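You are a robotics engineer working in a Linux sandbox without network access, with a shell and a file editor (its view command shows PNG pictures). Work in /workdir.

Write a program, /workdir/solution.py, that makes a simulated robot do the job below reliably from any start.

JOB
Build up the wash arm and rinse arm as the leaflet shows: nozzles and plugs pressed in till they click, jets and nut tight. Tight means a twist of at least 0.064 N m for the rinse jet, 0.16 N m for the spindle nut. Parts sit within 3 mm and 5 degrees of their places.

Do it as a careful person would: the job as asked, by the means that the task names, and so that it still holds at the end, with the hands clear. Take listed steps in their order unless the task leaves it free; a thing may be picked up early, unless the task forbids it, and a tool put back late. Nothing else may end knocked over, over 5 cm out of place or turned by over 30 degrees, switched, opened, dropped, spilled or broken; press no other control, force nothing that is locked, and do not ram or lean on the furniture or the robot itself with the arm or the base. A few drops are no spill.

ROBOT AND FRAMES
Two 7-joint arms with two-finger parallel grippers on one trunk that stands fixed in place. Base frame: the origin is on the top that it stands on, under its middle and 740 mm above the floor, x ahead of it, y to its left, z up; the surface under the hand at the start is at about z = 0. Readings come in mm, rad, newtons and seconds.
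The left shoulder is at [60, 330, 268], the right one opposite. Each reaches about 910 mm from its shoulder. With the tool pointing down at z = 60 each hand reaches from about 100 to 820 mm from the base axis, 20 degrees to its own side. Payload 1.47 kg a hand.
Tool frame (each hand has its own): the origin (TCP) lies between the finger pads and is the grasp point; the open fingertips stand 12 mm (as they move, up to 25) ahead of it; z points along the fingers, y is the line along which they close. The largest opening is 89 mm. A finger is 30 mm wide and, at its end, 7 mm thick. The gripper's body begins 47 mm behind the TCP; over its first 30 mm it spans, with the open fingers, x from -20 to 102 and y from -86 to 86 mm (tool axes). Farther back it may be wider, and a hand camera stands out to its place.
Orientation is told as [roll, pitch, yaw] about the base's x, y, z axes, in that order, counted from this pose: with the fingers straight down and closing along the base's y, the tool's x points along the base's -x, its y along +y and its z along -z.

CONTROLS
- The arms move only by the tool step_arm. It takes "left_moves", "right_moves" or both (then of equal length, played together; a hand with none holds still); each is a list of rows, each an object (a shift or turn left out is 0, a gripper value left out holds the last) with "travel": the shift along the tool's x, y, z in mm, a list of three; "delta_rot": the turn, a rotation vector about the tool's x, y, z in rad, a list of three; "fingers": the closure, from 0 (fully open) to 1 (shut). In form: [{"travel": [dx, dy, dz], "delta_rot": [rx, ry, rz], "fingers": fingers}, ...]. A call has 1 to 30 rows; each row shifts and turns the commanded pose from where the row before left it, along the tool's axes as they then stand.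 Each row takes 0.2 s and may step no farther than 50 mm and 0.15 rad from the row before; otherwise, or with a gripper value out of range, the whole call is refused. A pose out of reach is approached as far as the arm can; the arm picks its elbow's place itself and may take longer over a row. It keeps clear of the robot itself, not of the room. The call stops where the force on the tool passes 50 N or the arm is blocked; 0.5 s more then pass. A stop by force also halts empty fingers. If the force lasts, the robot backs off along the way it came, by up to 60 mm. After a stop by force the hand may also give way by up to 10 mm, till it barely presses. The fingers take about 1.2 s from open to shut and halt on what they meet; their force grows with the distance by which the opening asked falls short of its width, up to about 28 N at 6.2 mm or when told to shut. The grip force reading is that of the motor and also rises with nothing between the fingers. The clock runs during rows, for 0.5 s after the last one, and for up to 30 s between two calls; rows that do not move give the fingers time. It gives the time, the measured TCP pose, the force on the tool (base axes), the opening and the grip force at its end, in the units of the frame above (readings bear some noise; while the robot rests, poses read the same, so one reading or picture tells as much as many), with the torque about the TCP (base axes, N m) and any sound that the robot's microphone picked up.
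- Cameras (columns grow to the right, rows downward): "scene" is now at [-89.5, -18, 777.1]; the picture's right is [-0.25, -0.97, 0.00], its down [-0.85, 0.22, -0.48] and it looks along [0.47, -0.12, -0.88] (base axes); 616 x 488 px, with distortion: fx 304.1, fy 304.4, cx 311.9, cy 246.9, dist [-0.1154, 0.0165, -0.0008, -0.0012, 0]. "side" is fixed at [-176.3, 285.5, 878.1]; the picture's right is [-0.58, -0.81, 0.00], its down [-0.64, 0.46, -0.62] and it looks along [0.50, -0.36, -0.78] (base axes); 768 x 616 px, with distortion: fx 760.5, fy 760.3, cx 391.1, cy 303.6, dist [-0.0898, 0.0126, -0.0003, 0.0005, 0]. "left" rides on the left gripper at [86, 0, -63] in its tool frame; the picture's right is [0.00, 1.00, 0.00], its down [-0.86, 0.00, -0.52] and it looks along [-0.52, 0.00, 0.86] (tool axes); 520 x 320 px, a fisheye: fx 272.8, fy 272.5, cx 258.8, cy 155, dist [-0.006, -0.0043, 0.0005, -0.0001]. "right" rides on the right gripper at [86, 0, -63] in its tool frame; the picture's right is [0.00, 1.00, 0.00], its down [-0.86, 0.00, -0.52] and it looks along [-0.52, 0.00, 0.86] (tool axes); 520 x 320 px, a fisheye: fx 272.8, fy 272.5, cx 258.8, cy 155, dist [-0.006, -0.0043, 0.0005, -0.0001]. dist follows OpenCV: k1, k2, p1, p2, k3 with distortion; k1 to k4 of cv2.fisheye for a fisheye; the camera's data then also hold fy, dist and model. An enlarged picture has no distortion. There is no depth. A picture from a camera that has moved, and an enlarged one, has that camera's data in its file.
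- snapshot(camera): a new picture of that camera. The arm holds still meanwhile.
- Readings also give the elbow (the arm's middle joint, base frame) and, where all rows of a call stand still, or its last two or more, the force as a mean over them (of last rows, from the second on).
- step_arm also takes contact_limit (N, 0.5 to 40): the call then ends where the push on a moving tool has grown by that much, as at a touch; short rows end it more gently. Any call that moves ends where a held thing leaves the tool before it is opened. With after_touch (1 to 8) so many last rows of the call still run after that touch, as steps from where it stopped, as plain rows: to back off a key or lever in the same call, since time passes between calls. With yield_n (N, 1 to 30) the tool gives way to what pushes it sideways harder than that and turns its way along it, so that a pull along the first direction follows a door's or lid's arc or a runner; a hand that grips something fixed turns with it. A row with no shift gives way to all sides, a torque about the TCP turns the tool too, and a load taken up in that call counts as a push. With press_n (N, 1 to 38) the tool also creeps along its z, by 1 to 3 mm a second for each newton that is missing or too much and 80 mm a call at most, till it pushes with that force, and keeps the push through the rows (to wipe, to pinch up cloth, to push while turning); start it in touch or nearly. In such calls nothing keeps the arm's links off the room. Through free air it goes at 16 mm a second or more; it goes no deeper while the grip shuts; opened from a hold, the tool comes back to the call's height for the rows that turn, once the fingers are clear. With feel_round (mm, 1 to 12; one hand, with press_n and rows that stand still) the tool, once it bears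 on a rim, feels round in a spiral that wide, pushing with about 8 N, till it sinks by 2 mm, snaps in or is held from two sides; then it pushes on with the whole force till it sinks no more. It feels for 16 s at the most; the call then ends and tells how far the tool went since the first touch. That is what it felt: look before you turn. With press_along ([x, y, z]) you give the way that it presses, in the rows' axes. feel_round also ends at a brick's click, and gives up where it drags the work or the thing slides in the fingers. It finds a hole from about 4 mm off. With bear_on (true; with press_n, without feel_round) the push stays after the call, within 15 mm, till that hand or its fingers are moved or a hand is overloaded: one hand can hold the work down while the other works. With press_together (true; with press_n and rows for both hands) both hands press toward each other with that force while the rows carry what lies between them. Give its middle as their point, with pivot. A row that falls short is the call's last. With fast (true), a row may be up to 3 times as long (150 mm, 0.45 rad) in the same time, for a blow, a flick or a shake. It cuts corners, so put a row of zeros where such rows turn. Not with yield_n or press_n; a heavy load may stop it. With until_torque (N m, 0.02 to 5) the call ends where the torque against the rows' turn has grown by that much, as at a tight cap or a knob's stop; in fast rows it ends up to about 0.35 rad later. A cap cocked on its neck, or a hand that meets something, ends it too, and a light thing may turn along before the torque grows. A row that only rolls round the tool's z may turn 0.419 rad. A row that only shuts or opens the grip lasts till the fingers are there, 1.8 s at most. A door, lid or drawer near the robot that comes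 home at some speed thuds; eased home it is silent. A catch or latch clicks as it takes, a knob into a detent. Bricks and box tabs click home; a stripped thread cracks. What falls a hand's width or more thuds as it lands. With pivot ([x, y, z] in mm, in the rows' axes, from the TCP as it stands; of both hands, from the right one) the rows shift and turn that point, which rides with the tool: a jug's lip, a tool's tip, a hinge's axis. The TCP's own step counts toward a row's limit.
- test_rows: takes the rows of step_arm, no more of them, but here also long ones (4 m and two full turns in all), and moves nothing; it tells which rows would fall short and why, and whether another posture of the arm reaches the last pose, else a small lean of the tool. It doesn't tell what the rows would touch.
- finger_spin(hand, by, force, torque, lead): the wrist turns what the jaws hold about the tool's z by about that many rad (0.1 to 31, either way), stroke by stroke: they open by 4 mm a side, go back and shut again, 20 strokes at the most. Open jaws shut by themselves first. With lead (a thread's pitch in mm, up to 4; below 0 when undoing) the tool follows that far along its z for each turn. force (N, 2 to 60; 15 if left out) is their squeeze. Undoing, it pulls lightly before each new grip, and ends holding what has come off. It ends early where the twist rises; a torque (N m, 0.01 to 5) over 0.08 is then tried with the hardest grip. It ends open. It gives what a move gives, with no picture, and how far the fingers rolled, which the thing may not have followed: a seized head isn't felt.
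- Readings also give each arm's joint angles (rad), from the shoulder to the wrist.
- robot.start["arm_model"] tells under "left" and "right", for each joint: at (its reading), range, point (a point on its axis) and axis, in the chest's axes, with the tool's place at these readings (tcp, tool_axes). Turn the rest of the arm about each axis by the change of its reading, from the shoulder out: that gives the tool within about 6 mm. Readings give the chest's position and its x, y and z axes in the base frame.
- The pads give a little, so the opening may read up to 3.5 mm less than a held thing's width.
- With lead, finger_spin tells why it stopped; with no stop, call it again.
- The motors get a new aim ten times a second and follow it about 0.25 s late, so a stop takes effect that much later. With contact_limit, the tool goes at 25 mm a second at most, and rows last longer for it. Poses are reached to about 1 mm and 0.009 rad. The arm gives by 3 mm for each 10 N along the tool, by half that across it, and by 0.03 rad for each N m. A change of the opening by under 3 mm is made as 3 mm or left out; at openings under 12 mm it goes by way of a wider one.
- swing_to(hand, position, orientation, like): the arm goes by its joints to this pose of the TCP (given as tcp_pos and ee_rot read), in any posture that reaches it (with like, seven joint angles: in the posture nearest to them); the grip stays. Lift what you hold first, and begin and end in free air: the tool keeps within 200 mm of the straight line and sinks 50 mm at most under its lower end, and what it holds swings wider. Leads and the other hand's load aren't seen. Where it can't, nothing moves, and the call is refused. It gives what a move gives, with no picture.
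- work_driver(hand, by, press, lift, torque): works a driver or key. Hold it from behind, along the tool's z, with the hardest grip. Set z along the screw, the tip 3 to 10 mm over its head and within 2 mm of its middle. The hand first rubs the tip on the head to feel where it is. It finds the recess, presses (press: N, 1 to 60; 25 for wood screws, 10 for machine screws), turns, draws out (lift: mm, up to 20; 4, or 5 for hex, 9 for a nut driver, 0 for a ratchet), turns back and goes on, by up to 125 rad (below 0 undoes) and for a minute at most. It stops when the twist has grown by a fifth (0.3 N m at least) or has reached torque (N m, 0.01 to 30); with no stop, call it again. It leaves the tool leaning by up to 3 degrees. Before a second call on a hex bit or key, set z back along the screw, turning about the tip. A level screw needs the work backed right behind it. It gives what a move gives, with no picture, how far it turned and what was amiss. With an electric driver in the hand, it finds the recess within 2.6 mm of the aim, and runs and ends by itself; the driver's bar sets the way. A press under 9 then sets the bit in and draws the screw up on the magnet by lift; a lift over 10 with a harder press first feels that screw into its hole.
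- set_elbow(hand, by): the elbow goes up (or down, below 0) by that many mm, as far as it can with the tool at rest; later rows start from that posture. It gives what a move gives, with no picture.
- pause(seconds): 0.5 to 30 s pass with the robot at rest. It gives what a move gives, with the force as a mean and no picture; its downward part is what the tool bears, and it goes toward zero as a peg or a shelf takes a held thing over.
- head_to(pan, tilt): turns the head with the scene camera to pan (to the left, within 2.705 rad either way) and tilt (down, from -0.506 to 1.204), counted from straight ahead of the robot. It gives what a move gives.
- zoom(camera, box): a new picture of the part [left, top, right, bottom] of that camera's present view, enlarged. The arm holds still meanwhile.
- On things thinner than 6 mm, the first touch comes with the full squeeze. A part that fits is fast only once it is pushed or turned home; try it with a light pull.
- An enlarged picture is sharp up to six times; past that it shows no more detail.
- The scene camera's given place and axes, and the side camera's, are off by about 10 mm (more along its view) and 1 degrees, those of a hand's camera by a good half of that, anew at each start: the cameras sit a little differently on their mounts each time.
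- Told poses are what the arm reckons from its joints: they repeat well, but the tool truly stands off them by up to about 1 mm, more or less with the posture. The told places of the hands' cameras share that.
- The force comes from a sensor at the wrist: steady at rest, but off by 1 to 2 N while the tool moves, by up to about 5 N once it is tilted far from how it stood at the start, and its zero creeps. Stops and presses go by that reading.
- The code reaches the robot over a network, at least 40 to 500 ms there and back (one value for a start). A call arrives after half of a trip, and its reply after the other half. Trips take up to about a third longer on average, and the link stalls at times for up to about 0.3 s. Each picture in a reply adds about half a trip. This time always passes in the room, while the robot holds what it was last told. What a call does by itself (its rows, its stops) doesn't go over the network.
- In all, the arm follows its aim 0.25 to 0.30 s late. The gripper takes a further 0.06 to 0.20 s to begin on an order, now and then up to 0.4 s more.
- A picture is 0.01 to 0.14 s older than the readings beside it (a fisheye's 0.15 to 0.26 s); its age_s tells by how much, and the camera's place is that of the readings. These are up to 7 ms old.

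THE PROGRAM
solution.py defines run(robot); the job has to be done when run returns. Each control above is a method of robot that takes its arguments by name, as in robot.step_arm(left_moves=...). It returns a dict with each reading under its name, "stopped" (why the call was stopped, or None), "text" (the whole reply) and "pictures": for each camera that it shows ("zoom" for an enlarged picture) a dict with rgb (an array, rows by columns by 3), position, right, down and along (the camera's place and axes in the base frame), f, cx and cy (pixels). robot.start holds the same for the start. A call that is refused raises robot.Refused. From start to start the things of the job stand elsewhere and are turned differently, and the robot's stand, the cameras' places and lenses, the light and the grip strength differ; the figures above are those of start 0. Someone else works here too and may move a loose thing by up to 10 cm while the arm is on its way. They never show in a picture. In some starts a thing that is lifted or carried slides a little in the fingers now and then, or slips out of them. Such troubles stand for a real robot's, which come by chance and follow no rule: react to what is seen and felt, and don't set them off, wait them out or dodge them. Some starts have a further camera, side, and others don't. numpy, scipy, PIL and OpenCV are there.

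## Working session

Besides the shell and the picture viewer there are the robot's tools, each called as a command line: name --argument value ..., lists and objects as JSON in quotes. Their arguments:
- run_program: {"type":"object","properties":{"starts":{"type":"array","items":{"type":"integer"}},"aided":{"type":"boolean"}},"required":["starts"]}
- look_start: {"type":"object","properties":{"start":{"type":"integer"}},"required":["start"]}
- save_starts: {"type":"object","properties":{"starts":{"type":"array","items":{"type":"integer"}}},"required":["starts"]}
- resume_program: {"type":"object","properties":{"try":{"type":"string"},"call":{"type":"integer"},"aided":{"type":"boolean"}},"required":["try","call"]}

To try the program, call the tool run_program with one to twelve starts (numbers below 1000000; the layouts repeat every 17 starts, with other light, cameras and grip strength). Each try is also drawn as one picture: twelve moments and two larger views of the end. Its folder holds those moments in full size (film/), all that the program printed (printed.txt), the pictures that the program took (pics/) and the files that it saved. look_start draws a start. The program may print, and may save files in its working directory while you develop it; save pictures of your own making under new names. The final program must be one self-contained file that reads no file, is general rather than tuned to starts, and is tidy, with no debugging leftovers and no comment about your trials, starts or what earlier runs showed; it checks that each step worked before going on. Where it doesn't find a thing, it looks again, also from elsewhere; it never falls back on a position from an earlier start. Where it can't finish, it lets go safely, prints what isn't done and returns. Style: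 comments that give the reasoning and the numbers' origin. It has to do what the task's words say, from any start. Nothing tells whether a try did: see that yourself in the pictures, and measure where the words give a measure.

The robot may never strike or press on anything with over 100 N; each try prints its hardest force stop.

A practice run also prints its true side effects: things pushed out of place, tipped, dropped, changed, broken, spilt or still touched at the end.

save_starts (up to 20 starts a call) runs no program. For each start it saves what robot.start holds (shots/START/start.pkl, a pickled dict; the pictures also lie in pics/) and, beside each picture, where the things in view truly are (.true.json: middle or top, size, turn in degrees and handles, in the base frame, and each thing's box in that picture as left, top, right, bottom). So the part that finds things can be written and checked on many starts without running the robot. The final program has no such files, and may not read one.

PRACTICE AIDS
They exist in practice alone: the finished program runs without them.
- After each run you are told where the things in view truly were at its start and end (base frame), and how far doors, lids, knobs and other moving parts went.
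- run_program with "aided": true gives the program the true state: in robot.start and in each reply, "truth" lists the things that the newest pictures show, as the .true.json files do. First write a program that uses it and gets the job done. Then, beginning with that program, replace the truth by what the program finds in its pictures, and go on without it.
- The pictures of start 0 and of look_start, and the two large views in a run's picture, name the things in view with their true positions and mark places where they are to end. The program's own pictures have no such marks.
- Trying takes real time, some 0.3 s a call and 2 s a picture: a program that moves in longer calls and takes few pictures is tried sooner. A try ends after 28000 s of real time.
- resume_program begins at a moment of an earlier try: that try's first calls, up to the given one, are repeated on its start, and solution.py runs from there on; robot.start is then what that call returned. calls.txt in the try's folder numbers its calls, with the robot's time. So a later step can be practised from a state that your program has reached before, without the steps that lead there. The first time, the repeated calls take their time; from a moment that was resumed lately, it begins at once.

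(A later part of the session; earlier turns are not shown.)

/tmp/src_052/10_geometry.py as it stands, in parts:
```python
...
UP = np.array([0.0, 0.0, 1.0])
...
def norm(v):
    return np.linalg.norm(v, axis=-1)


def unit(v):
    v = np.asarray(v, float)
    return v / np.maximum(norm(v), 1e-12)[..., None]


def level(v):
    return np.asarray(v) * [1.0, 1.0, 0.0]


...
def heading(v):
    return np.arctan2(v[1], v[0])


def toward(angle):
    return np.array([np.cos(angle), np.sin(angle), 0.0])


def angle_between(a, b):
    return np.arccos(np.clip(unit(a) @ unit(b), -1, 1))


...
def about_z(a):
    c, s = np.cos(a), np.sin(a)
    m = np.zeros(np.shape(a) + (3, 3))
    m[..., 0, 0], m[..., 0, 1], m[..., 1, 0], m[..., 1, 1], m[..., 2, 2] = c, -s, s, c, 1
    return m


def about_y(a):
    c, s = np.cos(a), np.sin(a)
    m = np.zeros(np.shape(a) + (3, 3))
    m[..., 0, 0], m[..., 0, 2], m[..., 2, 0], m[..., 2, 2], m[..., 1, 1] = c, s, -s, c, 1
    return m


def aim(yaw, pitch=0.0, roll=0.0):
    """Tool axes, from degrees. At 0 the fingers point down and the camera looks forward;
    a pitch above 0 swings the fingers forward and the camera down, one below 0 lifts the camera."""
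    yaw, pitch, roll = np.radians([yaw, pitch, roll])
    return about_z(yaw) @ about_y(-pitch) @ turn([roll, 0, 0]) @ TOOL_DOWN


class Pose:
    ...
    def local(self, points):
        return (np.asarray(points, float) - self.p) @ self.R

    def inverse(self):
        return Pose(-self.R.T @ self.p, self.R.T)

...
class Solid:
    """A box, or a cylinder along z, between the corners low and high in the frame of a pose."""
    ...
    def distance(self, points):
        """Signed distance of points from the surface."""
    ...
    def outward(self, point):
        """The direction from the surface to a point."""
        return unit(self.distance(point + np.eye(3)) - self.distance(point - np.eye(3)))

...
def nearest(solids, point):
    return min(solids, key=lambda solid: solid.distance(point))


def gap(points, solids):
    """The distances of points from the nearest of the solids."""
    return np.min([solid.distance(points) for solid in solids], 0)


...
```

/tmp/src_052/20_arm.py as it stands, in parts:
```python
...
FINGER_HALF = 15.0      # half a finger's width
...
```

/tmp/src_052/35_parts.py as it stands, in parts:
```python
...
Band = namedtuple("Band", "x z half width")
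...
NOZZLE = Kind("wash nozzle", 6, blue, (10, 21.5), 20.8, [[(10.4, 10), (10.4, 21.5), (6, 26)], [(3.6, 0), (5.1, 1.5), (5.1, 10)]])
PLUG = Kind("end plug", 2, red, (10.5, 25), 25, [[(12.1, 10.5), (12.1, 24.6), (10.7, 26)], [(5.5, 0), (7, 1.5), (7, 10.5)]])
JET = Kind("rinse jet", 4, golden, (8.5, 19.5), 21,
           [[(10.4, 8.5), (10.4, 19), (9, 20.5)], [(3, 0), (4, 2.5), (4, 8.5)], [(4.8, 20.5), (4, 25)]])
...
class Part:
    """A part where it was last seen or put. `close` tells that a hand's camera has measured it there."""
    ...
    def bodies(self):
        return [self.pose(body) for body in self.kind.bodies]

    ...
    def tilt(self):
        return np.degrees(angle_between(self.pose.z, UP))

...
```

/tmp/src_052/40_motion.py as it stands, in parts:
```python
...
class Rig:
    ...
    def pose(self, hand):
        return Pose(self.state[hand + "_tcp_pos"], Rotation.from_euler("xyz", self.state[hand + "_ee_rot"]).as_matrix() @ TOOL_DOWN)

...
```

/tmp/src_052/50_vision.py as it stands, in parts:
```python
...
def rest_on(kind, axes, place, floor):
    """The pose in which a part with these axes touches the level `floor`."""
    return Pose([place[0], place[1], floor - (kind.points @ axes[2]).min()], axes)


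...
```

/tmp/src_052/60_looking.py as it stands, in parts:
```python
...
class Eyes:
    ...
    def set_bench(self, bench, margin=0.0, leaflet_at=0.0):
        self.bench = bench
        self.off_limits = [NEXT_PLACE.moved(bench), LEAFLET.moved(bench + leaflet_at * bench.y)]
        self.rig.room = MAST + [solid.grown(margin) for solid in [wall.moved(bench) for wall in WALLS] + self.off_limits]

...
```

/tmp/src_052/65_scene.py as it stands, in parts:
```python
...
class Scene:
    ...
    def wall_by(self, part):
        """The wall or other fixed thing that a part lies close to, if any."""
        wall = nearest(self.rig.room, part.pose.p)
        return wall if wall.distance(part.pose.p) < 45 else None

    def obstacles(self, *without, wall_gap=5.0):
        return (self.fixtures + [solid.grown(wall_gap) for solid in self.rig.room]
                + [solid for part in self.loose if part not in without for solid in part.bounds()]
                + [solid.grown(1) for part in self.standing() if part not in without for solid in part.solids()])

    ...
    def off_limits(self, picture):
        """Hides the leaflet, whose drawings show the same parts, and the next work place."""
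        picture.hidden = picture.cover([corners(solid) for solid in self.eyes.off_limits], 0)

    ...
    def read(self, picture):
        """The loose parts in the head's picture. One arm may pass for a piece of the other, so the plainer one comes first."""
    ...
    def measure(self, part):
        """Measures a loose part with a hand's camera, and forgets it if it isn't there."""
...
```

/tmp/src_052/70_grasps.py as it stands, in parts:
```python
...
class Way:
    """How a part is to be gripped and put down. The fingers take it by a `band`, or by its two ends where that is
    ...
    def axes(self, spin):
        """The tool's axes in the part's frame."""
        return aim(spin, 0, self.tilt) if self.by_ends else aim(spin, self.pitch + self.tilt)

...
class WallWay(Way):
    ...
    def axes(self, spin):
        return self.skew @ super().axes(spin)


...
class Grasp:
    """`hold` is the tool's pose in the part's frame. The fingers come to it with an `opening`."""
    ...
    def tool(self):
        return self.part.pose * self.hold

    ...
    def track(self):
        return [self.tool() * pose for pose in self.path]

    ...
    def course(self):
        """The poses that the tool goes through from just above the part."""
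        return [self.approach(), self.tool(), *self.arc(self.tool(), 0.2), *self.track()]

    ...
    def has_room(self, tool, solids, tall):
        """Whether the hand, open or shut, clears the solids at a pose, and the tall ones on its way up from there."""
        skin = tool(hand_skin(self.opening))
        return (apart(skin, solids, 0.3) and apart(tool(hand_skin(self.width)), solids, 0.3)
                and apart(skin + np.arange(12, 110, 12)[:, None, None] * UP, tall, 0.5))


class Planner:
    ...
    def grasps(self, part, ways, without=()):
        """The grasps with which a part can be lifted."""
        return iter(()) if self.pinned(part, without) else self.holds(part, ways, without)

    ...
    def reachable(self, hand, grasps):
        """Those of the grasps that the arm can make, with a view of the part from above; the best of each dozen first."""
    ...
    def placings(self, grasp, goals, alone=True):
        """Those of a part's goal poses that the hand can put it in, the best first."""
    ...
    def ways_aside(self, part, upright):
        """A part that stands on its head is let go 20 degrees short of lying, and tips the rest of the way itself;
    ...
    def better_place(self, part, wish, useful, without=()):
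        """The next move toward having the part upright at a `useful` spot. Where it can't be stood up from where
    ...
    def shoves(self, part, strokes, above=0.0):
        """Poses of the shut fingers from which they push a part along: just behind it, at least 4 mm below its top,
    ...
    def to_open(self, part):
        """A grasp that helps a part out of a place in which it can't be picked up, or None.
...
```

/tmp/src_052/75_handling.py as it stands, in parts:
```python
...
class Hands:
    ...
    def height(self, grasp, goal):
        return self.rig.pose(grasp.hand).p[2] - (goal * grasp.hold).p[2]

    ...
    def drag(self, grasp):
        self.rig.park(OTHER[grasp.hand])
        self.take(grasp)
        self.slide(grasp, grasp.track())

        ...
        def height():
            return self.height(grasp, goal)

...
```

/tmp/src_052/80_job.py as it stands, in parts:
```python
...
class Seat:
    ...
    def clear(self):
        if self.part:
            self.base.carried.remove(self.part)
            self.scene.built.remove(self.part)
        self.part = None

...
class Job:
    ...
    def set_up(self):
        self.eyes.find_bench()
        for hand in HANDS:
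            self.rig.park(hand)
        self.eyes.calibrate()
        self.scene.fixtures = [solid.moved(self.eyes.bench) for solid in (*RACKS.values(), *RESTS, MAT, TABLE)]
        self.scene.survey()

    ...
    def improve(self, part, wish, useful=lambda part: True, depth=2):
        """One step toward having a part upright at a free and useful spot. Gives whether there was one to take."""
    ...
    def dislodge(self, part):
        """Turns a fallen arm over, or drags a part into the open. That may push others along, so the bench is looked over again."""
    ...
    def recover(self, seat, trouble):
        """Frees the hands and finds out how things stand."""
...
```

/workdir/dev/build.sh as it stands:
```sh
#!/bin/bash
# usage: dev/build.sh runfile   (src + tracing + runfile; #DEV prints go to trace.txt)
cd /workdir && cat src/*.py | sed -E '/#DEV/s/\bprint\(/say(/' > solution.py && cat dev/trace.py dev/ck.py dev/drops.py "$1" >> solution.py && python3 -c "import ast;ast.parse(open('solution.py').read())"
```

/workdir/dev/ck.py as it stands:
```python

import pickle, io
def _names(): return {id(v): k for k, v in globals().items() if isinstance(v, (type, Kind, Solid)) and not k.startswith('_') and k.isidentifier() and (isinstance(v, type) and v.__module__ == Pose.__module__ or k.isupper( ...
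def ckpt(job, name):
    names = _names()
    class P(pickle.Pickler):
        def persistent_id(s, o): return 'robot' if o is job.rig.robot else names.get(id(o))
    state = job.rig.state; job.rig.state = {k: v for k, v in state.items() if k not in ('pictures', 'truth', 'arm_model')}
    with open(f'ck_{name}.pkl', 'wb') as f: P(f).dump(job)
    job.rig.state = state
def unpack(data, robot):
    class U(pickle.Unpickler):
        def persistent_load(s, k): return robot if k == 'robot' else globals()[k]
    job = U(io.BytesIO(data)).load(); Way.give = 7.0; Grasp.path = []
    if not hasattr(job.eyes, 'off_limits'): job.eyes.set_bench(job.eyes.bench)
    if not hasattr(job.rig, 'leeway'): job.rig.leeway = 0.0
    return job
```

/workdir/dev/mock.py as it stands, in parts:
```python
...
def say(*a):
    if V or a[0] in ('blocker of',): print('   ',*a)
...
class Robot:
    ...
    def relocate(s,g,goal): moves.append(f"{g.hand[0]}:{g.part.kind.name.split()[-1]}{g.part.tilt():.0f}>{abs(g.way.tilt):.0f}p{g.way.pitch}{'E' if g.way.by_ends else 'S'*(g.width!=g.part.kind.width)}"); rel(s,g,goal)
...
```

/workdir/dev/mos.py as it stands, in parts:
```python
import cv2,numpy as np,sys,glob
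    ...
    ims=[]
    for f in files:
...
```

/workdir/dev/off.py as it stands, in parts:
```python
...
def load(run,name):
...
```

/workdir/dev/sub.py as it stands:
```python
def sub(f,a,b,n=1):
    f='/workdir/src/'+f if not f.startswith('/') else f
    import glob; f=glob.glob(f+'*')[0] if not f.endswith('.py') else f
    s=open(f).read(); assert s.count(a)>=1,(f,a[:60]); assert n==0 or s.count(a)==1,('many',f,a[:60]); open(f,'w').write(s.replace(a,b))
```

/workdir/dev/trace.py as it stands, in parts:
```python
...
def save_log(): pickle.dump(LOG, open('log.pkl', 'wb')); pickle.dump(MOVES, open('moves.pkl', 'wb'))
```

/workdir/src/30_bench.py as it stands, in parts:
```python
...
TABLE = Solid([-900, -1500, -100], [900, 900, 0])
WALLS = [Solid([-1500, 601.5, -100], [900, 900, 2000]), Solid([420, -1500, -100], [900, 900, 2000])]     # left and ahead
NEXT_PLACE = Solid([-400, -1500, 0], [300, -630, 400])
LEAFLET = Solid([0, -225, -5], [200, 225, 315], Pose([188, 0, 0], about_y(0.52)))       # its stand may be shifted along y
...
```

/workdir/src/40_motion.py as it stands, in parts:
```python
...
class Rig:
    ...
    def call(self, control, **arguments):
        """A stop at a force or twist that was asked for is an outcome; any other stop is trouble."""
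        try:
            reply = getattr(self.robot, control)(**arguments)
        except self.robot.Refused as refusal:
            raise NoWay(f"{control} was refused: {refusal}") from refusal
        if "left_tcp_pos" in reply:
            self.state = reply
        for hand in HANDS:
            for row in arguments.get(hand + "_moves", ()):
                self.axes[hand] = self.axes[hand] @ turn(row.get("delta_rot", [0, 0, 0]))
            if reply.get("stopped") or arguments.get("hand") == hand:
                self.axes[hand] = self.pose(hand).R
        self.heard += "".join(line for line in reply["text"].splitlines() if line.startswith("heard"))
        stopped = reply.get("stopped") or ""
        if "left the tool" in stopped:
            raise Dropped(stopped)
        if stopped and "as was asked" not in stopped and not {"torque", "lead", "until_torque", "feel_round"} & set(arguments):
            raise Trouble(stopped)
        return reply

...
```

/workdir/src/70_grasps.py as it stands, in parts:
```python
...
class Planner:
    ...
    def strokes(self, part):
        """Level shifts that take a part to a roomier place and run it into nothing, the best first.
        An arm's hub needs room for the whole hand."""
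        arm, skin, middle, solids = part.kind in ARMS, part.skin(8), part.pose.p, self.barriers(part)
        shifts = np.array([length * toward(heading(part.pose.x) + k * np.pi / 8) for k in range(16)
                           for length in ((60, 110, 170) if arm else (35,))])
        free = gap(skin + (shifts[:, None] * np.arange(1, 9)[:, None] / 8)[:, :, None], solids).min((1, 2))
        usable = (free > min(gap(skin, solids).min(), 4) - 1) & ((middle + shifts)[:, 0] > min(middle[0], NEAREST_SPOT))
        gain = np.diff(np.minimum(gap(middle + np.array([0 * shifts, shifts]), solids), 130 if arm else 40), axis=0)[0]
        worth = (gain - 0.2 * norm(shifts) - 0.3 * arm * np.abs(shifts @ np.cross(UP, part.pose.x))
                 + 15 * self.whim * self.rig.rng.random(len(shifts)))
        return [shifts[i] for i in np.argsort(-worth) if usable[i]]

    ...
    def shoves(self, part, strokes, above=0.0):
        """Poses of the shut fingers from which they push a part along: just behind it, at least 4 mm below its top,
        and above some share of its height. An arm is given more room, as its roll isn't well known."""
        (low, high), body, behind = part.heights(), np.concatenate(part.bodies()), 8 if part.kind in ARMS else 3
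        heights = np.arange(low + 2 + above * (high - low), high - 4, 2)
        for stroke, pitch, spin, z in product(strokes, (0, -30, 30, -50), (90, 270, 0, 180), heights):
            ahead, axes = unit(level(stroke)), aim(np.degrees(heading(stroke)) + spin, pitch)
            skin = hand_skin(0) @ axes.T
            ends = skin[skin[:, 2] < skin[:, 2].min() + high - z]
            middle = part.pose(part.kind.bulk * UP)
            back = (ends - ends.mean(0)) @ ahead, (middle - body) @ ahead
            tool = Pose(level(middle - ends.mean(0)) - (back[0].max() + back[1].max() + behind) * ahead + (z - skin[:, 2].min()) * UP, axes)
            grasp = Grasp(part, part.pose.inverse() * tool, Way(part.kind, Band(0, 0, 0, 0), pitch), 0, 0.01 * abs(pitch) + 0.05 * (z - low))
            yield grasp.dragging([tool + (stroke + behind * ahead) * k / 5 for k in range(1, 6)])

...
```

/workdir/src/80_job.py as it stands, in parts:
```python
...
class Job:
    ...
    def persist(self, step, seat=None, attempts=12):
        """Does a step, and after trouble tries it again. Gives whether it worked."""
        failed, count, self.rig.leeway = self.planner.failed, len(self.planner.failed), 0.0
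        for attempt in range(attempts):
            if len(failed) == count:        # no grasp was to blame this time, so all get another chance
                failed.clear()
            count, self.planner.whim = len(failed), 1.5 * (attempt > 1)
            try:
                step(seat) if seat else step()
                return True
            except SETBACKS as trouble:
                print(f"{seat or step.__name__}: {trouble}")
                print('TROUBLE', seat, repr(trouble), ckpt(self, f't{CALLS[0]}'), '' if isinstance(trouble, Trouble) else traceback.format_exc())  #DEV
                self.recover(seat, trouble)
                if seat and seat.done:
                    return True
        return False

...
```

View /tmp/v.png

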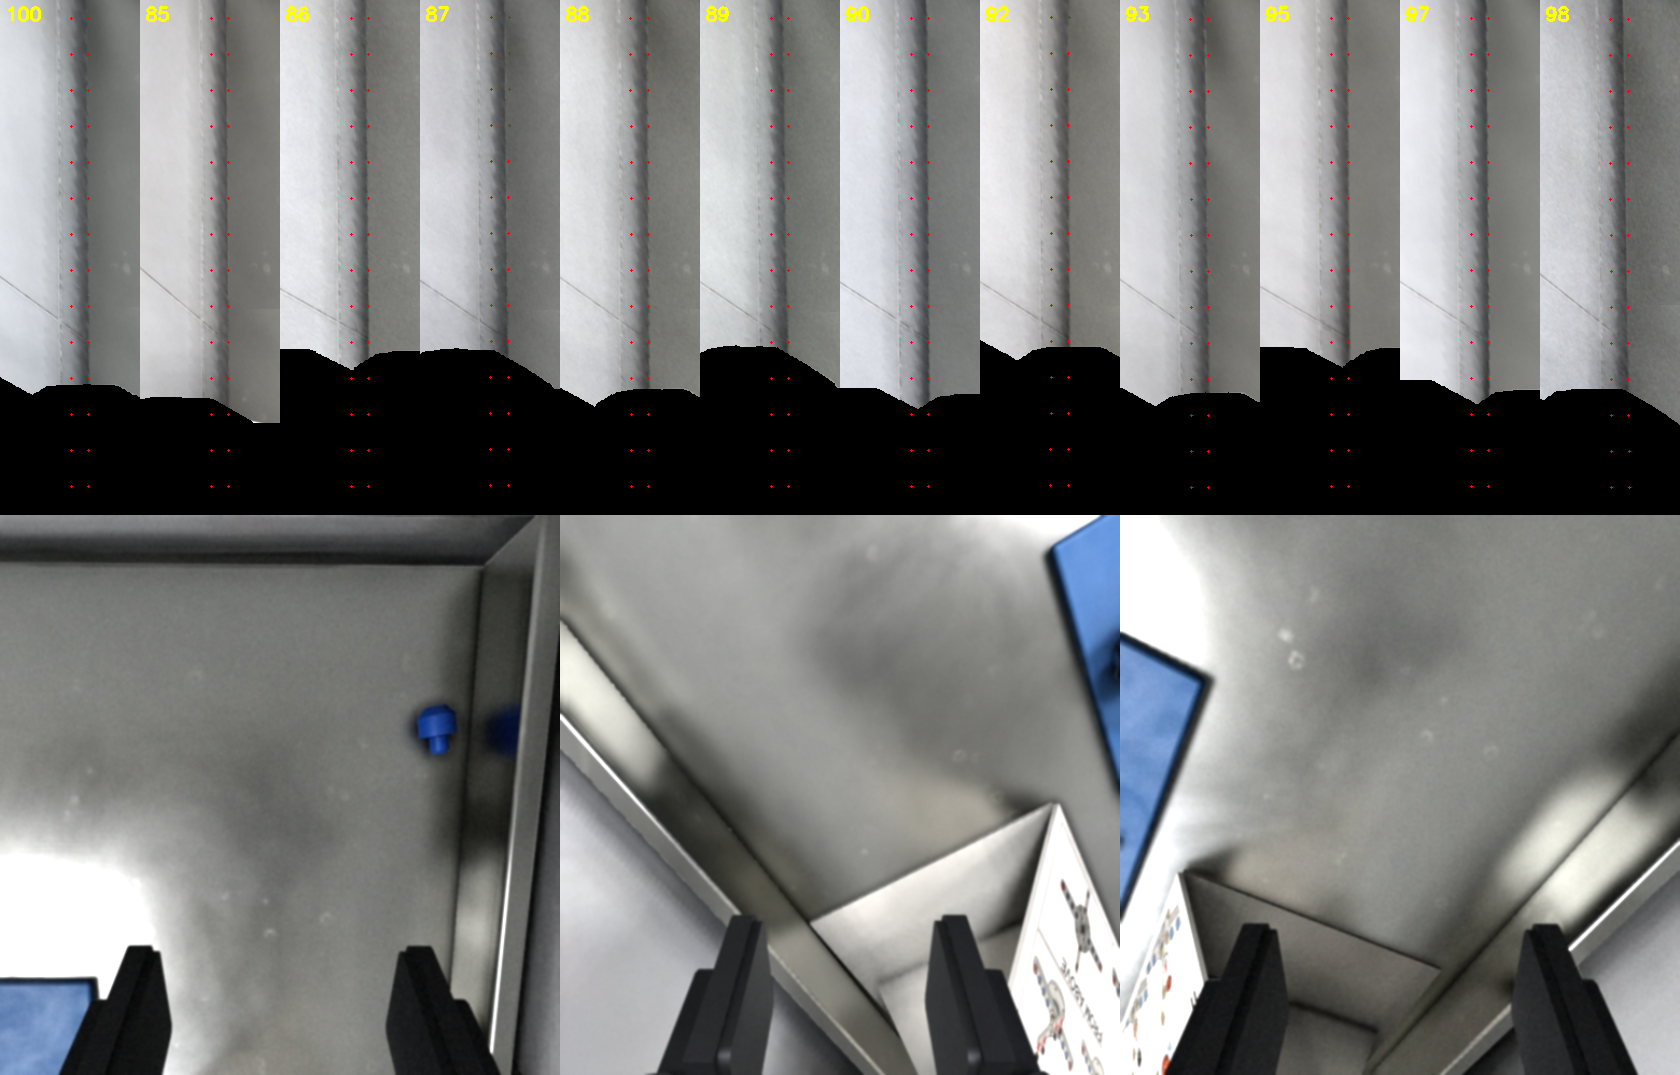

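```bash
cd /workdir && python3 - <<'E'
exec(open('/workdir/dev/sub.py').read())
sub('30','''WALLS = [Solid([-1500, 601.5, -100], [900, 900, 2000]), Solid([420, -1500, -100], [900, 900, 2000])]     # left and ahead
''','''WALLS = [Solid([-1500, 601.5, -100], [900, 900, 2000]), Solid([420, -1500, -100], [900, 900, 2000]),     # left and ahead
         Solid([401.5, -1500, -100], [900, 900, 60])]       # the upstand along the table's back
''')
E
ls runs/052_start98/ck_t*; cat > /tmp/up.py <<'E'
exec(open('/workdir/dev/off.py').read())
job=load('052_start98','t974'); E=job.eyes; S=job.scene; P=job.planner
leaf=E.bench.local(E.off_limits[1].pose.p)[1]; E.set_bench(E.bench,leaflet_at=leaf); P.failed.clear()
part=max(S.loose,key=lambda p:p.pose.p[0]*(p.kind is NOZZLE)); print(part)
for kind in (NOZZLE,JET,PLUG):
  for y in (447,300,-400):
    for x,a in ((377.5,100),(401.5-kind.width/2-0.1,90),(387,70),(386,0),(386,180),(384,45)):
        S.loose.remove(part); part=Part(kind,rest_on(kind,about_z(np.radians(a))@about_y(np.pi/2),[E.bench([x,0,0])[0]+ (y+50)*-0.0022,y],0),close=True); S.loose.append(part)
        t=time.time(); plan=P.better_place(part,part.pose.p)
        g=None if plan else P.to_open(part)
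        print(kind.name,y,x,a,'gap %.1f'%gap(np.concatenate(part.bodies()),job.rig.room).min(),plan and (type(plan[0].way).__name__,plan[0].hand,round(np.degrees(angle_between(plan[0].tool().z,-UP)))),'shove' if g else '',round(time.time()-t,1),flush=True)
E
OMP_NUM_THREADS=1 timeout 550 python3 /tmp/up.py
```

```text
runs/052_start98/ck_t1023.pkl
runs/052_start98/ck_t1096.pkl
runs/052_start98/ck_t1138.pkl
runs/052_start98/ck_t758.pkl
runs/052_start98/ck_t974.pkl
nozzle[746.9 447.6  10.3] t90 a101 s0.96?Traceback (most recent call last):
  File "/tmp/up.py", line 9, in <module>
    t=time.time(); plan=P.better_place(part,part.pose.p)
                        ~~~~~~~~~~~~~~^^^^^^^^^^^^^^^^^^
TypeError: Planner.better_place() missing 1 required positional argument: 'useful'
```

```bash
cd /workdir && sed -i 's/better_place(part,part.pose.p)/better_place(part,part.pose.p,bool)/' /tmp/up.py && OMP_NUM_THREADS=1 timeout 550 python3 /tmp/up.py
```

```text
nozzle[746.9 447.6  10.3] t90 a101 s0.96?
wash nozzle 447 377.5 100 gap 12.8 ('Way', 'left', 15)  3.1
wash nozzle 447 391.0 90 gap 0.1 ('WallWay', 'left', 15)  1.9
wash nozzle 447 387 70 gap 2.8 ('Way', 'left', 15)  3.7
wash nozzle 447 386 0 gap 5.2 ('Way', 'left', 15)  2.7
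wash nozzle 447 386 180 gap -0.2 ('Way', 'left', 34)  0.5
wash nozzle 447 384 45 gap 6.0 None  5.8
wash nozzle 300 377.5 100 gap 12.8 ('Way', 'left', 15)  3.1
wash nozzle 300 391.0 90 gap 0.1 ('WallWay', 'left', 15)  2.0
wash nozzle 300 387 70 gap 2.8 ('Way', 'left', 15)  3.7
wash nozzle 300 386 0 gap 5.2 ('Way', 'left', 15)  2.6
wash nozzle 300 386 180 gap -0.2 ('Way', 'left', 34)  0.5
wash nozzle 300 384 45 gap 6.0 None  5.1
wash nozzle -400 377.5 100 gap 12.8 None  10.6
wash nozzle -400 391.0 90 gap 0.1 None  7.9
wash nozzle -400 387 70 gap 2.8 None  8.7
wash nozzle -400 386 0 gap 5.2 None  5.4
wash nozzle -400 386 180 gap -0.3 None  4.6
wash nozzle -400 384 45 gap 6.0 None  4.9
rinse jet 447 377.5 100 gap 12.8 ('WallWay', 'left', 15)  2.0
rinse jet 447 390.9 90 gap 0.2 ('WallWay', 'left', 15)  1.9
rinse jet 447 387 70 gap 3.0 ('WallWay', 'left', 15)  1.9
rinse jet 447 386 0 gap 4.5 ('Way', 'left', 15)  2.8
rinse jet 447 386 180 gap 1.5 ('Way', 'left', 34)  0.4
rinse jet 447 384 45 gap 6.6 None  6.0
rinse jet 300 377.5 100 gap 12.8 ('WallWay', 'left', 15)  1.9
rinse jet 300 390.9 90 gap 0.2 ('WallWay', 'left', 15)  2.0
rinse jet 300 387 70 gap 3.0 ('WallWay', 'left', 15)  1.8
rinse jet 300 386 0 gap 4.5 ('Way', 'left', 15)  2.7
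rinse jet 300 386 180 gap 1.5 ('Way', 'left', 34)  0.5
rinse jet 300 384 45 gap 6.6 None  5.1
rinse jet -400 377.5 100 gap 12.8 None  10.6
rinse jet -400 390.9 90 gap 0.2 None  7.6
rinse jet -400 387 70 gap 3.0 None  8.8
rinse jet -400 386 0 gap 4.5 None  5.6
rinse jet -400 386 180 gap 1.5 None  4.8
rinse jet -400 384 45 gap 6.5 None  5.1
end plug 447 377.5 100 gap 10.8 ('WallWay', 'left', 15)  2.2
end plug 447 388.9 90 gap 0.5 ('WallWay', 'left', 15)  1.9
end plug 447 387 70 gap 0.8 ('WallWay', 'left', 15)  2.1
end plug 447 386 0 gap 7.2 ('Way', 'left', 15)  2.6
end plug 447 386 180 gap -2.3 ('Way', 'left', 30)  0.6
end plug 447 384 45 gap 4.1 None  6.8
end plug 300 377.5 100 gap 10.8 ('WallWay', 'left', 20)  2.1
end plug 300 388.9 90 gap 0.5 ('WallWay', 'left', 15)  2.1
end plug 300 387 70 gap 0.8 ('WallWay', 'left', 15)  2.0
end plug 300 386 0 gap 7.2 ('Way', 'left', 15)  2.6
end plug 300 386 180 gap -2.3 ('Way', 'left', 30)  0.6
end plug 300 384 45 gap 4.1 None  5.8
end plug -400 377.5 100 gap 10.8 None  10.6
end plug -400 388.9 90 gap 0.5 None  8.4
end plug -400 387 70 gap 0.8 None  9.4
end plug -400 386 0 gap 7.2 None  6.4
end plug -400 386 180 gap -2.3 None  5.3
end plug -400 384 45 gap 4.1 None  5.3
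```

```bash
cd /workdir && python3 - <<'E'
exec(open('/workdir/dev/sub.py').read())
sub('70','''        and above some share of its height. An arm is given more room, as its roll isn't well known."""''','''        and above some share of its height. An arm is given more room, as its roll isn't well known.
        Beside a wall, the fingers may have to push a little off its middle."""''')
sub('70','''        heights = np.arange(low + 2 + above * (high - low), high - 4, 2)
        for stroke, pitch, spin, z in product(strokes, (0, -30, 30, -50), (90, 270, 0, 180), heights):
''','''        heights, middles = np.arange(low + 2 + above * (high - low), high - 4, 2), [part.pose(part.kind.bulk * UP)]
        if wall := self.scene.wall_by(part):
            middles.append(middles[0] + 9 * level(wall.outward(middles[0])))
        for middle, stroke, pitch, spin, z in product(middles, strokes, (0, -30, 30, -50), (90, 270, 0, 180), heights):
''')
sub('70','''            middle = part.pose(part.kind.bulk * UP)
''','')
E
cat > /tmp/up.py <<'E'
exec(open('/workdir/dev/off.py').read())
job=load('052_start98','t974'); E=job.eyes; S=job.scene; P=job.planner
leaf=E.bench.local(E.off_limits[1].pose.p)[1]; E.set_bench(E.bench,leaflet_at=leaf); P.failed.clear()
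S.loose=[p for p in S.loose if p.pose.p[0]<770]
part=max(S.loose,key=lambda p:p.pose.p[0]*(p.kind is NOZZLE)); print(part)
for kind in (NOZZLE,):
  for where,n in (([386,497],[1,0,0]),([386,-350],[1,0,0]),([100,585],[0,1,0]),([-50,585],[0,1,0]),([170,leaf+100],[1,0,0])):
    for a,g0 in ((90,0.2),(45,6),(45,0.3),(135,0.3),(30,2),(150,2),(0,0.3)):
        S.loose.remove(part); part=Part(kind,rest_on(kind,about_z(np.radians(a)+heading(n))@about_y(np.pi/2),E.bench([*where,0])[:2],0),close=True); S.loose.append(part)
        for _ in range(3): part.pose+=np.array(n)*(gap(np.concatenate(part.bodies()),job.rig.room).min()-g0)
        t=time.time(); plan=P.better_place(part,part.pose.p,bool)
        g=None if plan else P.to_open(part)
        print(kind.name,where,a,'gap %.1f'%gap(np.concatenate(part.bodies()),job.rig.room).min(),plan and (type(plan[0].way).__name__,plan[0].hand,round(np.degrees(angle_between(plan[0].tool().z,-UP)))),('shove',g.track()[-1].p-g.tool().p) if g else '',round(time.time()-t,1),flush=True)
E
OMP_NUM_THREADS=1 timeout 550 python3 /tmp/up.py
```

```text
nozzle[746.9 447.6  10.3] t90 a101 s0.96?
wash nozzle [386, 497] 90 gap 0.2 ('WallWay', 'left', 15)  1.9
wash nozzle [386, 497] 45 gap 6.0 None ('shove', array([  0., -38.,   0.])) 7.5
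wash nozzle [386, 497] 45 gap 0.3 None  5.2
wash nozzle [386, 497] 135 gap 0.3 None  4.4
wash nozzle [386, 497] 30 gap 2.0 None  6.2
wash nozzle [386, 497] 150 gap 2.0 None  4.8
wash nozzle [386, 497] 0 gap 0.3 ('Way', 'left', 15)  2.2
wash nozzle [386, -350] 90 gap 0.2 ('WallWay', 'right', 15)  2.0
wash nozzle [386, -350] 45 gap 6.0 None ('shove', array([ 0., 38.,  0.])) 7.2
wash nozzle [386, -350] 45 gap 0.3 None  4.9
wash nozzle [386, -350] 135 gap 0.3 None  4.2
wash nozzle [386, -350] 30 gap 2.0 None  6.2
wash nozzle [386, -350] 150 gap 2.0 None  4.6
wash nozzle [386, -350] 0 gap 0.3 ('Way', 'right', 15)  2.4
wash nozzle [100, 585] 90 gap 0.2 ('WallWay', 'left', 25)  2.3
wash nozzle [100, 585] 45 gap 6.0 None ('shove', array([38.,  0.,  0.])) 7.4
wash nozzle [100, 585] 45 gap 0.3 None  5.1
wash nozzle [100, 585] 135 gap 0.3 None  4.2
wash nozzle [100, 585] 30 gap 2.0 None  6.0
wash nozzle [100, 585] 150 gap 2.0 None  4.5
wash nozzle [100, 585] 0 gap 0.3 None  7.2
wash nozzle [-50, 585] 90 gap 0.2 ('WallWay', 'left', 25)  2.3
wash nozzle [-50, 585] 45 gap 6.0 None ('shove', array([38.,  0.,  0.])) 7.2
wash nozzle [-50, 585] 45 gap 0.3 None  5.1
wash nozzle [-50, 585] 135 gap 0.3 None  4.3
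wash nozzle [-50, 585] 30 gap 2.0 None  6.0
wash nozzle [-50, 585] 150 gap 2.0 None  4.6
wash nozzle [-50, 585] 0 gap 0.3 None  7.2
wash nozzle [170, np.float64(108.0)] 90 gap 0.2 ('Way', 'left', 0)  2.1
wash nozzle [170, np.float64(108.0)] 45 gap 6.0 ('Way', 'left', 0)  1.8
wash nozzle [170, np.float64(108.0)] 45 gap 0.3 ('Way', 'left', 0)  1.4
wash nozzle [170, np.float64(108.0)] 135 gap 0.3 None ('shove', array([ 0., 38.,  0.])) 5.6
wash nozzle [170, np.float64(108.0)] 30 gap 2.0 ('Way', 'left', 0)  1.6
wash nozzle [170, np.float64(108.0)] 150 gap 2.0 ('Way', 'left', 0)  1.6
wash nozzle [170, np.float64(108.0)] 0 gap 0.3 ('Way', 'left', 0)  1.9
```

```bash
cd /workdir && python3 - <<'E'
exec(open('/workdir/dev/sub.py').read())
sub('70','''            middles.append(middles[0] + 9 * level(wall.outward(middles[0])))
''','''            middles.append(middles[0] + max(FINGER_HALF + 9 - wall.distance(middles[0]), 5) * level(wall.outward(middles[0])))
''')
sub('70','''        shifts = np.array([length * toward(heading(part.pose.x) + k * np.pi / 8) for k in range(16)
                           for length in ((60, 110, 170) if arm else (35,))])
''','''        frame, lengths = (part.pose, (60, 110, 170)) if arm else (self.scene.eyes.bench, (35,))
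        shifts = np.array([length * toward(heading(frame.x) + k * np.pi / 8) for k in range(16) for length in lengths])
''')
E
OMP_NUM_THREADS=1 timeout 550 python3 /tmp/up.py
```

```text
nozzle[746.9 447.6  10.3] t90 a101 s0.96?
wash nozzle [386, 497] 90 gap 0.2 ('WallWay', 'left', 15)  1.9
wash nozzle [386, 497] 45 gap 6.0 None  6.2
wash nozzle [386, 497] 45 gap 0.3 None  4.9
wash nozzle [386, 497] 135 gap 0.3 None  4.3
wash nozzle [386, 497] 30 gap 2.0 None  6.4
wash nozzle [386, 497] 150 gap 2.0 None  4.8
wash nozzle [386, 497] 0 gap 0.3 ('Way', 'left', 15)  2.1
wash nozzle [386, -350] 90 gap 0.2 ('WallWay', 'right', 15)  1.8
wash nozzle [386, -350] 45 gap 6.0 None  6.3
wash nozzle [386, -350] 45 gap 0.3 None  5.2
wash nozzle [386, -350] 135 gap 0.3 None  4.3
wash nozzle [386, -350] 30 gap 2.0 None  6.3
wash nozzle [386, -350] 150 gap 2.0 None  4.8
wash nozzle [386, -350] 0 gap 0.3 ('Way', 'right', 15)  2.5
wash nozzle [100, 585] 90 gap 0.2 ('WallWay', 'left', 25)  2.4
wash nozzle [100, 585] 45 gap 6.0 None  6.6
wash nozzle [100, 585] 45 gap 0.3 None  5.0
wash nozzle [100, 585] 135 gap 0.3 None  4.2
wash nozzle [100, 585] 30 gap 2.0 None  6.2
wash nozzle [100, 585] 150 gap 2.0 None  4.8
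wash nozzle [100, 585] 0 gap 0.3 None  7.4
wash nozzle [-50, 585] 90 gap 0.2 ('WallWay', 'left', 25)  2.3
wash nozzle [-50, 585] 45 gap 6.0 None  6.3
wash nozzle [-50, 585] 45 gap 0.3 None  5.1
wash nozzle [-50, 585] 135 gap 0.3 None  4.2
wash nozzle [-50, 585] 30 gap 2.0 None  6.1
wash nozzle [-50, 585] 150 gap 2.0 None  4.8
wash nozzle [-50, 585] 0 gap 0.3 None  7.0
wash nozzle [170, np.float64(108.0)] 90 gap 0.2 ('Way', 'left', 0)  2.1
wash nozzle [170, np.float64(108.0)] 45 gap 6.0 ('Way', 'left', 0)  1.8
wash nozzle [170, np.float64(108.0)] 45 gap 0.3 ('Way', 'left', 0)  1.4
wash nozzle [170, np.float64(108.0)] 135 gap 0.3 None ('shove', array([  0.08, -38.  ,   0.  ])) 5.8
wash nozzle [170, np.float64(108.0)] 30 gap 2.0 ('Way', 'left', 0)  1.6
wash nozzle [170, np.float64(108.0)] 150 gap 2.0 ('Way', 'left', 0)  1.5
wash nozzle [170, np.float64(108.0)] 0 gap 0.3 ('Way', 'left', 0)  1.9
```

```bash
cd /workdir && python3 - <<'E'
exec(open('/workdir/dev/sub.py').read())
sub('70','''        heights, middles = np.arange(low + 2 + above * (high - low), high - 4, 2), [part.pose(part.kind.bulk * UP)]
        if wall := self.scene.wall_by(part):
            middles.append(middles[0] + max(FINGER_HALF + 9 - wall.distance(middles[0]), 5) * level(wall.outward(middles[0])))
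        for middle, stroke, pitch, spin, z in product(middles, strokes, (0, -30, 30, -50), (90, 270, 0, 180), heights):
''','''        heights, middle = np.arange(low + 2 + above * (high - low), high - 4, 2), part.pose(part.kind.bulk * UP)
        wall = self.scene.wall_by(part)
        for stroke, pitch, spin, z in product(strokes, (0, -30, 30, -50), (90, 270, 0, 180), heights):
''')
sub('70','''            grasp = Grasp(part, part.pose.inverse() * tool, Way(part.kind, Band(0, 0, 0, 0), pitch), 0, 0.01 * abs(pitch) + 0.05 * (z - low))
''','''            cost = 0.01 * abs(pitch) + 0.05 * (z - low)
            if wall:
                aside = np.clip(6 - wall.distance(tool.p + skin).min(), 0, 20)
                tool, cost = tool + aside * level(wall.outward(middle)), cost + 0.05 * aside
            grasp = Grasp(part, part.pose.inverse() * tool, Way(part.kind, Band(0, 0, 0, 0), pitch), 0, cost)
''')
E
sed -i "s/('shove',g.track()\[-1\].p-g.tool().p)/('shove',g.track()[-1].p-g.tool().p,g.way.pitch,'bite %.1f'%min(gap(t(hand_skin(0)),part.solids()).min() for t in g.track()))/" /tmp/up.py
OMP_NUM_THREADS=1 timeout 550 python3 /tmp/up.py
```

```text
nozzle[746.9 447.6  10.3] t90 a101 s0.96?
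wash nozzle [386, 497] 90 gap 0.2 ('WallWay', 'left', 15)  1.9
wash nozzle [386, 497] 45 gap 6.0 None ('shove', array([-0.08, 38.  ,  0.  ]), 30, 'bite -7.8') 7.1
wash nozzle [386, 497] 45 gap 0.3 None ('shove', array([-0.08, 38.  ,  0.  ]), 30, 'bite -6.8') 5.4
wash nozzle [386, 497] 135 gap 0.3 None ('shove', array([-0.08, 38.  , -0.  ]), 30, 'bite -7.8') 4.5
wash nozzle [386, 497] 30 gap 2.0 None ('shove', array([-0.08, 38.  , -0.  ]), 30, 'bite -7.0') 6.7
wash nozzle [386, 497] 150 gap 2.0 None ('shove', array([-0.08, 38.  , -0.  ]), 30, 'bite -7.4') 5.2
wash nozzle [386, 497] 0 gap 0.3 ('Way', 'left', 15)  2.1
wash nozzle [386, -350] 90 gap 0.2 ('WallWay', 'right', 15)  1.8
wash nozzle [386, -350] 45 gap 6.0 None ('shove', array([-14.62,  35.08,  -0.  ]), 30, 'bite -4.8') 7.0
wash nozzle [386, -350] 45 gap 0.3 None ('shove', array([-0.08, 38.  , -0.  ]), 30, 'bite -6.8') 5.4
wash nozzle [386, -350] 135 gap 0.3 None ('shove', array([-0.08, 38.  , -0.  ]), 30, 'bite -7.8') 4.6
wash nozzle [386, -350] 30 gap 2.0 None ('shove', array([-0.08, 38.  ,  0.  ]), 30, 'bite -7.0') 6.8
wash nozzle [386, -350] 150 gap 2.0 None ('shove', array([-0.08, 38.  , -0.  ]), 30, 'bite -7.4') 5.3
wash nozzle [386, -350] 0 gap 0.3 ('Way', 'right', 15)  2.4
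wash nozzle [100, 585] 90 gap 0.2 ('WallWay', 'left', 25)  2.3
wash nozzle [100, 585] 45 gap 6.0 None ('shove', array([-38.  ,  -0.08,   0.  ]), 30, 'bite -7.8') 7.0
wash nozzle [100, 585] 45 gap 0.3 None ('shove', array([-38.  ,  -0.08,   0.  ]), 30, 'bite -6.8') 5.5
wash nozzle [100, 585] 135 gap 0.3 None ('shove', array([-38.  ,  -0.08,   0.  ]), 30, 'bite -7.8') 4.7
wash nozzle [100, 585] 30 gap 2.0 None ('shove', array([-38.  ,  -0.08,  -0.  ]), 30, 'bite -7.0') 6.6
wash nozzle [100, 585] 150 gap 2.0 None ('shove', array([-38.  ,  -0.08,   0.  ]), 30, 'bite -7.4') 5.4
wash nozzle [100, 585] 0 gap 0.3 None ('shove', array([-38.  ,  -0.08,  -0.  ]), 30, 'bite -5.6') 7.8
wash nozzle [-50, 585] 90 gap 0.2 ('WallWay', 'left', 25)  2.3
wash nozzle [-50, 585] 45 gap 6.0 None ('shove', array([-38.  ,  -0.08,   0.  ]), 30, 'bite -7.8') 6.9
wash nozzle [-50, 585] 45 gap 0.3 None ('shove', array([-38.  ,  -0.08,   0.  ]), 30, 'bite -6.8') 5.4
wash nozzle [-50, 585] 135 gap 0.3 None ('shove', array([-38.  ,  -0.08,   0.  ]), 30, 'bite -7.8') 4.6
wash nozzle [-50, 585] 30 gap 2.0 None ('shove', array([-38.  ,  -0.08,   0.  ]), 30, 'bite -7.0') 6.6
wash nozzle [-50, 585] 150 gap 2.0 None ('shove', array([-38.  ,  -0.08,  -0.  ]), 30, 'bite -7.4') 5.4
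wash nozzle [-50, 585] 0 gap 0.3 None ('shove', array([-38.  ,  -0.08,   0.  ]), 30, 'bite -5.6') 7.5
wash nozzle [170, np.float64(108.0)] 90 gap 0.2 ('Way', 'left', 0)  2.0
wash nozzle [170, np.float64(108.0)] 45 gap 6.0 ('Way', 'left', 0)  1.7
wash nozzle [170, np.float64(108.0)] 45 gap 0.3 ('Way', 'left', 0)  1.4
wash nozzle [170, np.float64(108.0)] 135 gap 0.3 None ('shove', array([-0.08, 38.  , -0.  ]), -50, 'bite -7.9') 4.3
wash nozzle [170, np.float64(108.0)] 30 gap 2.0 ('Way', 'left', 0)  1.5
wash nozzle [170, np.float64(108.0)] 150 gap 2.0 ('Way', 'left', 0)  1.5
wash nozzle [170, np.float64(108.0)] 0 gap 0.3 ('Way', 'left', 0)  1.8
```

```bash
cd /workdir && cat > dev/r_wall.py <<'E'
def wall_test(job, where, rng):
    P, S, H, E = job.planner, job.scene, job.hands, job.eyes
    place = E.bench([*where, 0]); wall = nearest(job.rig.room, place + 10 * UP); n = -wall.outward(place + 10 * UP)
    def mine(at): return min((p for p in S.loose if p.kind is NOZZLE), key=lambda p: norm(p.pose.p - at))
    def state(p): return f'{p} gap {wall.distance(np.concatenate(p.bodies())).min():.1f} skew {np.degrees(np.arcsin(p.pose.z @ n)):.0f}'
    plan = None
    for old in sorted((p for p in S.loose if p.kind is NOZZLE), key=lambda p: -p.pose.p[1]):
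        S.measure(old); part = mine(old.pose.p)
        if part.tilt() < 60: continue
        for g in P.reachable('left', P.grasps(part, P.ways_aside(part, False))):
            goals = [rest_on(NOZZLE, aim(yaw, g.way.pitch) @ g.axes.T, place, 0) for yaw in range(0, 360, 10)]
            goals = P.placings(g, [x for x in goals if 0.6 < abs(x.z @ n) < 0.85])
            if goals: plan = g, goals[0]; break
        if plan: break
    H.relocate(*plan); S.measure(part); part = mine(place); say('LAID', state(part))
    axis = unit(level(part.pose.z)); axis *= np.sign(axis @ n)
    for short in (0, 3, 6, 9):
        stroke = axis * (wall.distance(np.concatenate(part.bodies())).min() - short) / max(axis @ n, 0.4)
        solids = S.obstacles(part, wall_gap=1)
        g = next(P.reachable('left', (g for g in P.shoves(part, [stroke]) if all(g.has_room(p, solids, []) for p in g.course()[1:]))), None)
        if g: break
    H.drag(g); at = part.pose.p
    for k in range(10):
        try:
            part = mine(at); at = part.pose.p; say('NOW', state(part))
            if part.close and wall.distance(at) > 60: say('WALL OK', k); print('WALL OK', k); return
            if not job.improve(part, S.manifold.pose.p + [0, 200, 0]) and not job.dislodge(part):
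                if not P.failed: say('WALL STUCK', ckpt(job, f't{CALLS[0]}')); print('WALL STUCK'); return
                P.failed.clear()
            at = part.pose.p
        except Trouble as e:
            say('TROUBLE', repr(e), ckpt(job, f't{CALLS[0]}')); job.recover(None, e)
    print('WALL out of steps')
def run(robot):
    job = Job(robot); rng = np.random.default_rng(int(abs(robot.start['left_tcp_pos'][0]) * 10))
    try:
        job.set_up()
        spots = [[rng.uniform(0, 200), 601.5 - 48], [401.5 - 48, rng.uniform(330, 480)]]
        for where in spots[::rng.choice([1, -1])]:
            try: wall_test(job, where, rng)
            except (Trouble, TypeError, AttributeError) as e: say(traceback.format_exc()); print('setup', repr(e)); job.recover(None, e)
    except Exception as e:
        say(traceback.format_exc()); print('FAIL', repr(e)); ckpt(job, 'fail')
    say('END t', job.rig.state['time_s'], 'real', round(time.time() - T0), 'cpu', round(time.process_time()))
    save_log()
E
dev/build.sh dev/r_wall.py; sed -n 1,12p dev/mock.py | cut -c1-200; (OMP_NUM_THREADS=1 timeout 400 python3 dev/mock.py 6 2>&1 | tail -5 | cut -c1-200)
```

```text
# kinematic mock: python3 dev/mock.py layout...   (tests planning and job logic only)
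import glob,sys,time,json,re,traceback
import os
src=''.join(open(f).read() for f in sorted(glob.glob(os.environ.get('SRC','/workdir/src')+'/*.py')))
SW=[]
src='\n'.join(l for l in src.split('\n') if not ('#DEV' in l and ('.index' in l or 'ckpt' in l)))
V='-v' in sys.argv
exec(re.sub(r'\bprint\((.*#DEV)',r'say(\1',src))
np.set_printoptions(precision=1,suppress=True,linewidth=170)
def say(*a):
    if V or a[0] in ('blocker of',): print('   ',*a)
CAMERA_AXES = np.array([[0, -0.856, -0.517], [1, 0, 0], [0, -0.517, 0.856]])
  swings 191 z>550 0 max 414.0 room<40 2 back 8 back&near 5 views [1.4 2.2 2.5 2.7 2.9]
6 ok cpu 59 sim 2102 calls 824 r:sleeve0>0p0 r:jet90>0p-60 l:nozzle90>0p-56 l:nozzle90>90p0E l:nozzle90>0p-60 l:nozzle90>90p0 r:nozzle90>0p30 l:nozzle99>90p0 r:nozzle90>0p30 l:nozzle90>90p-15 l:nozzle
```

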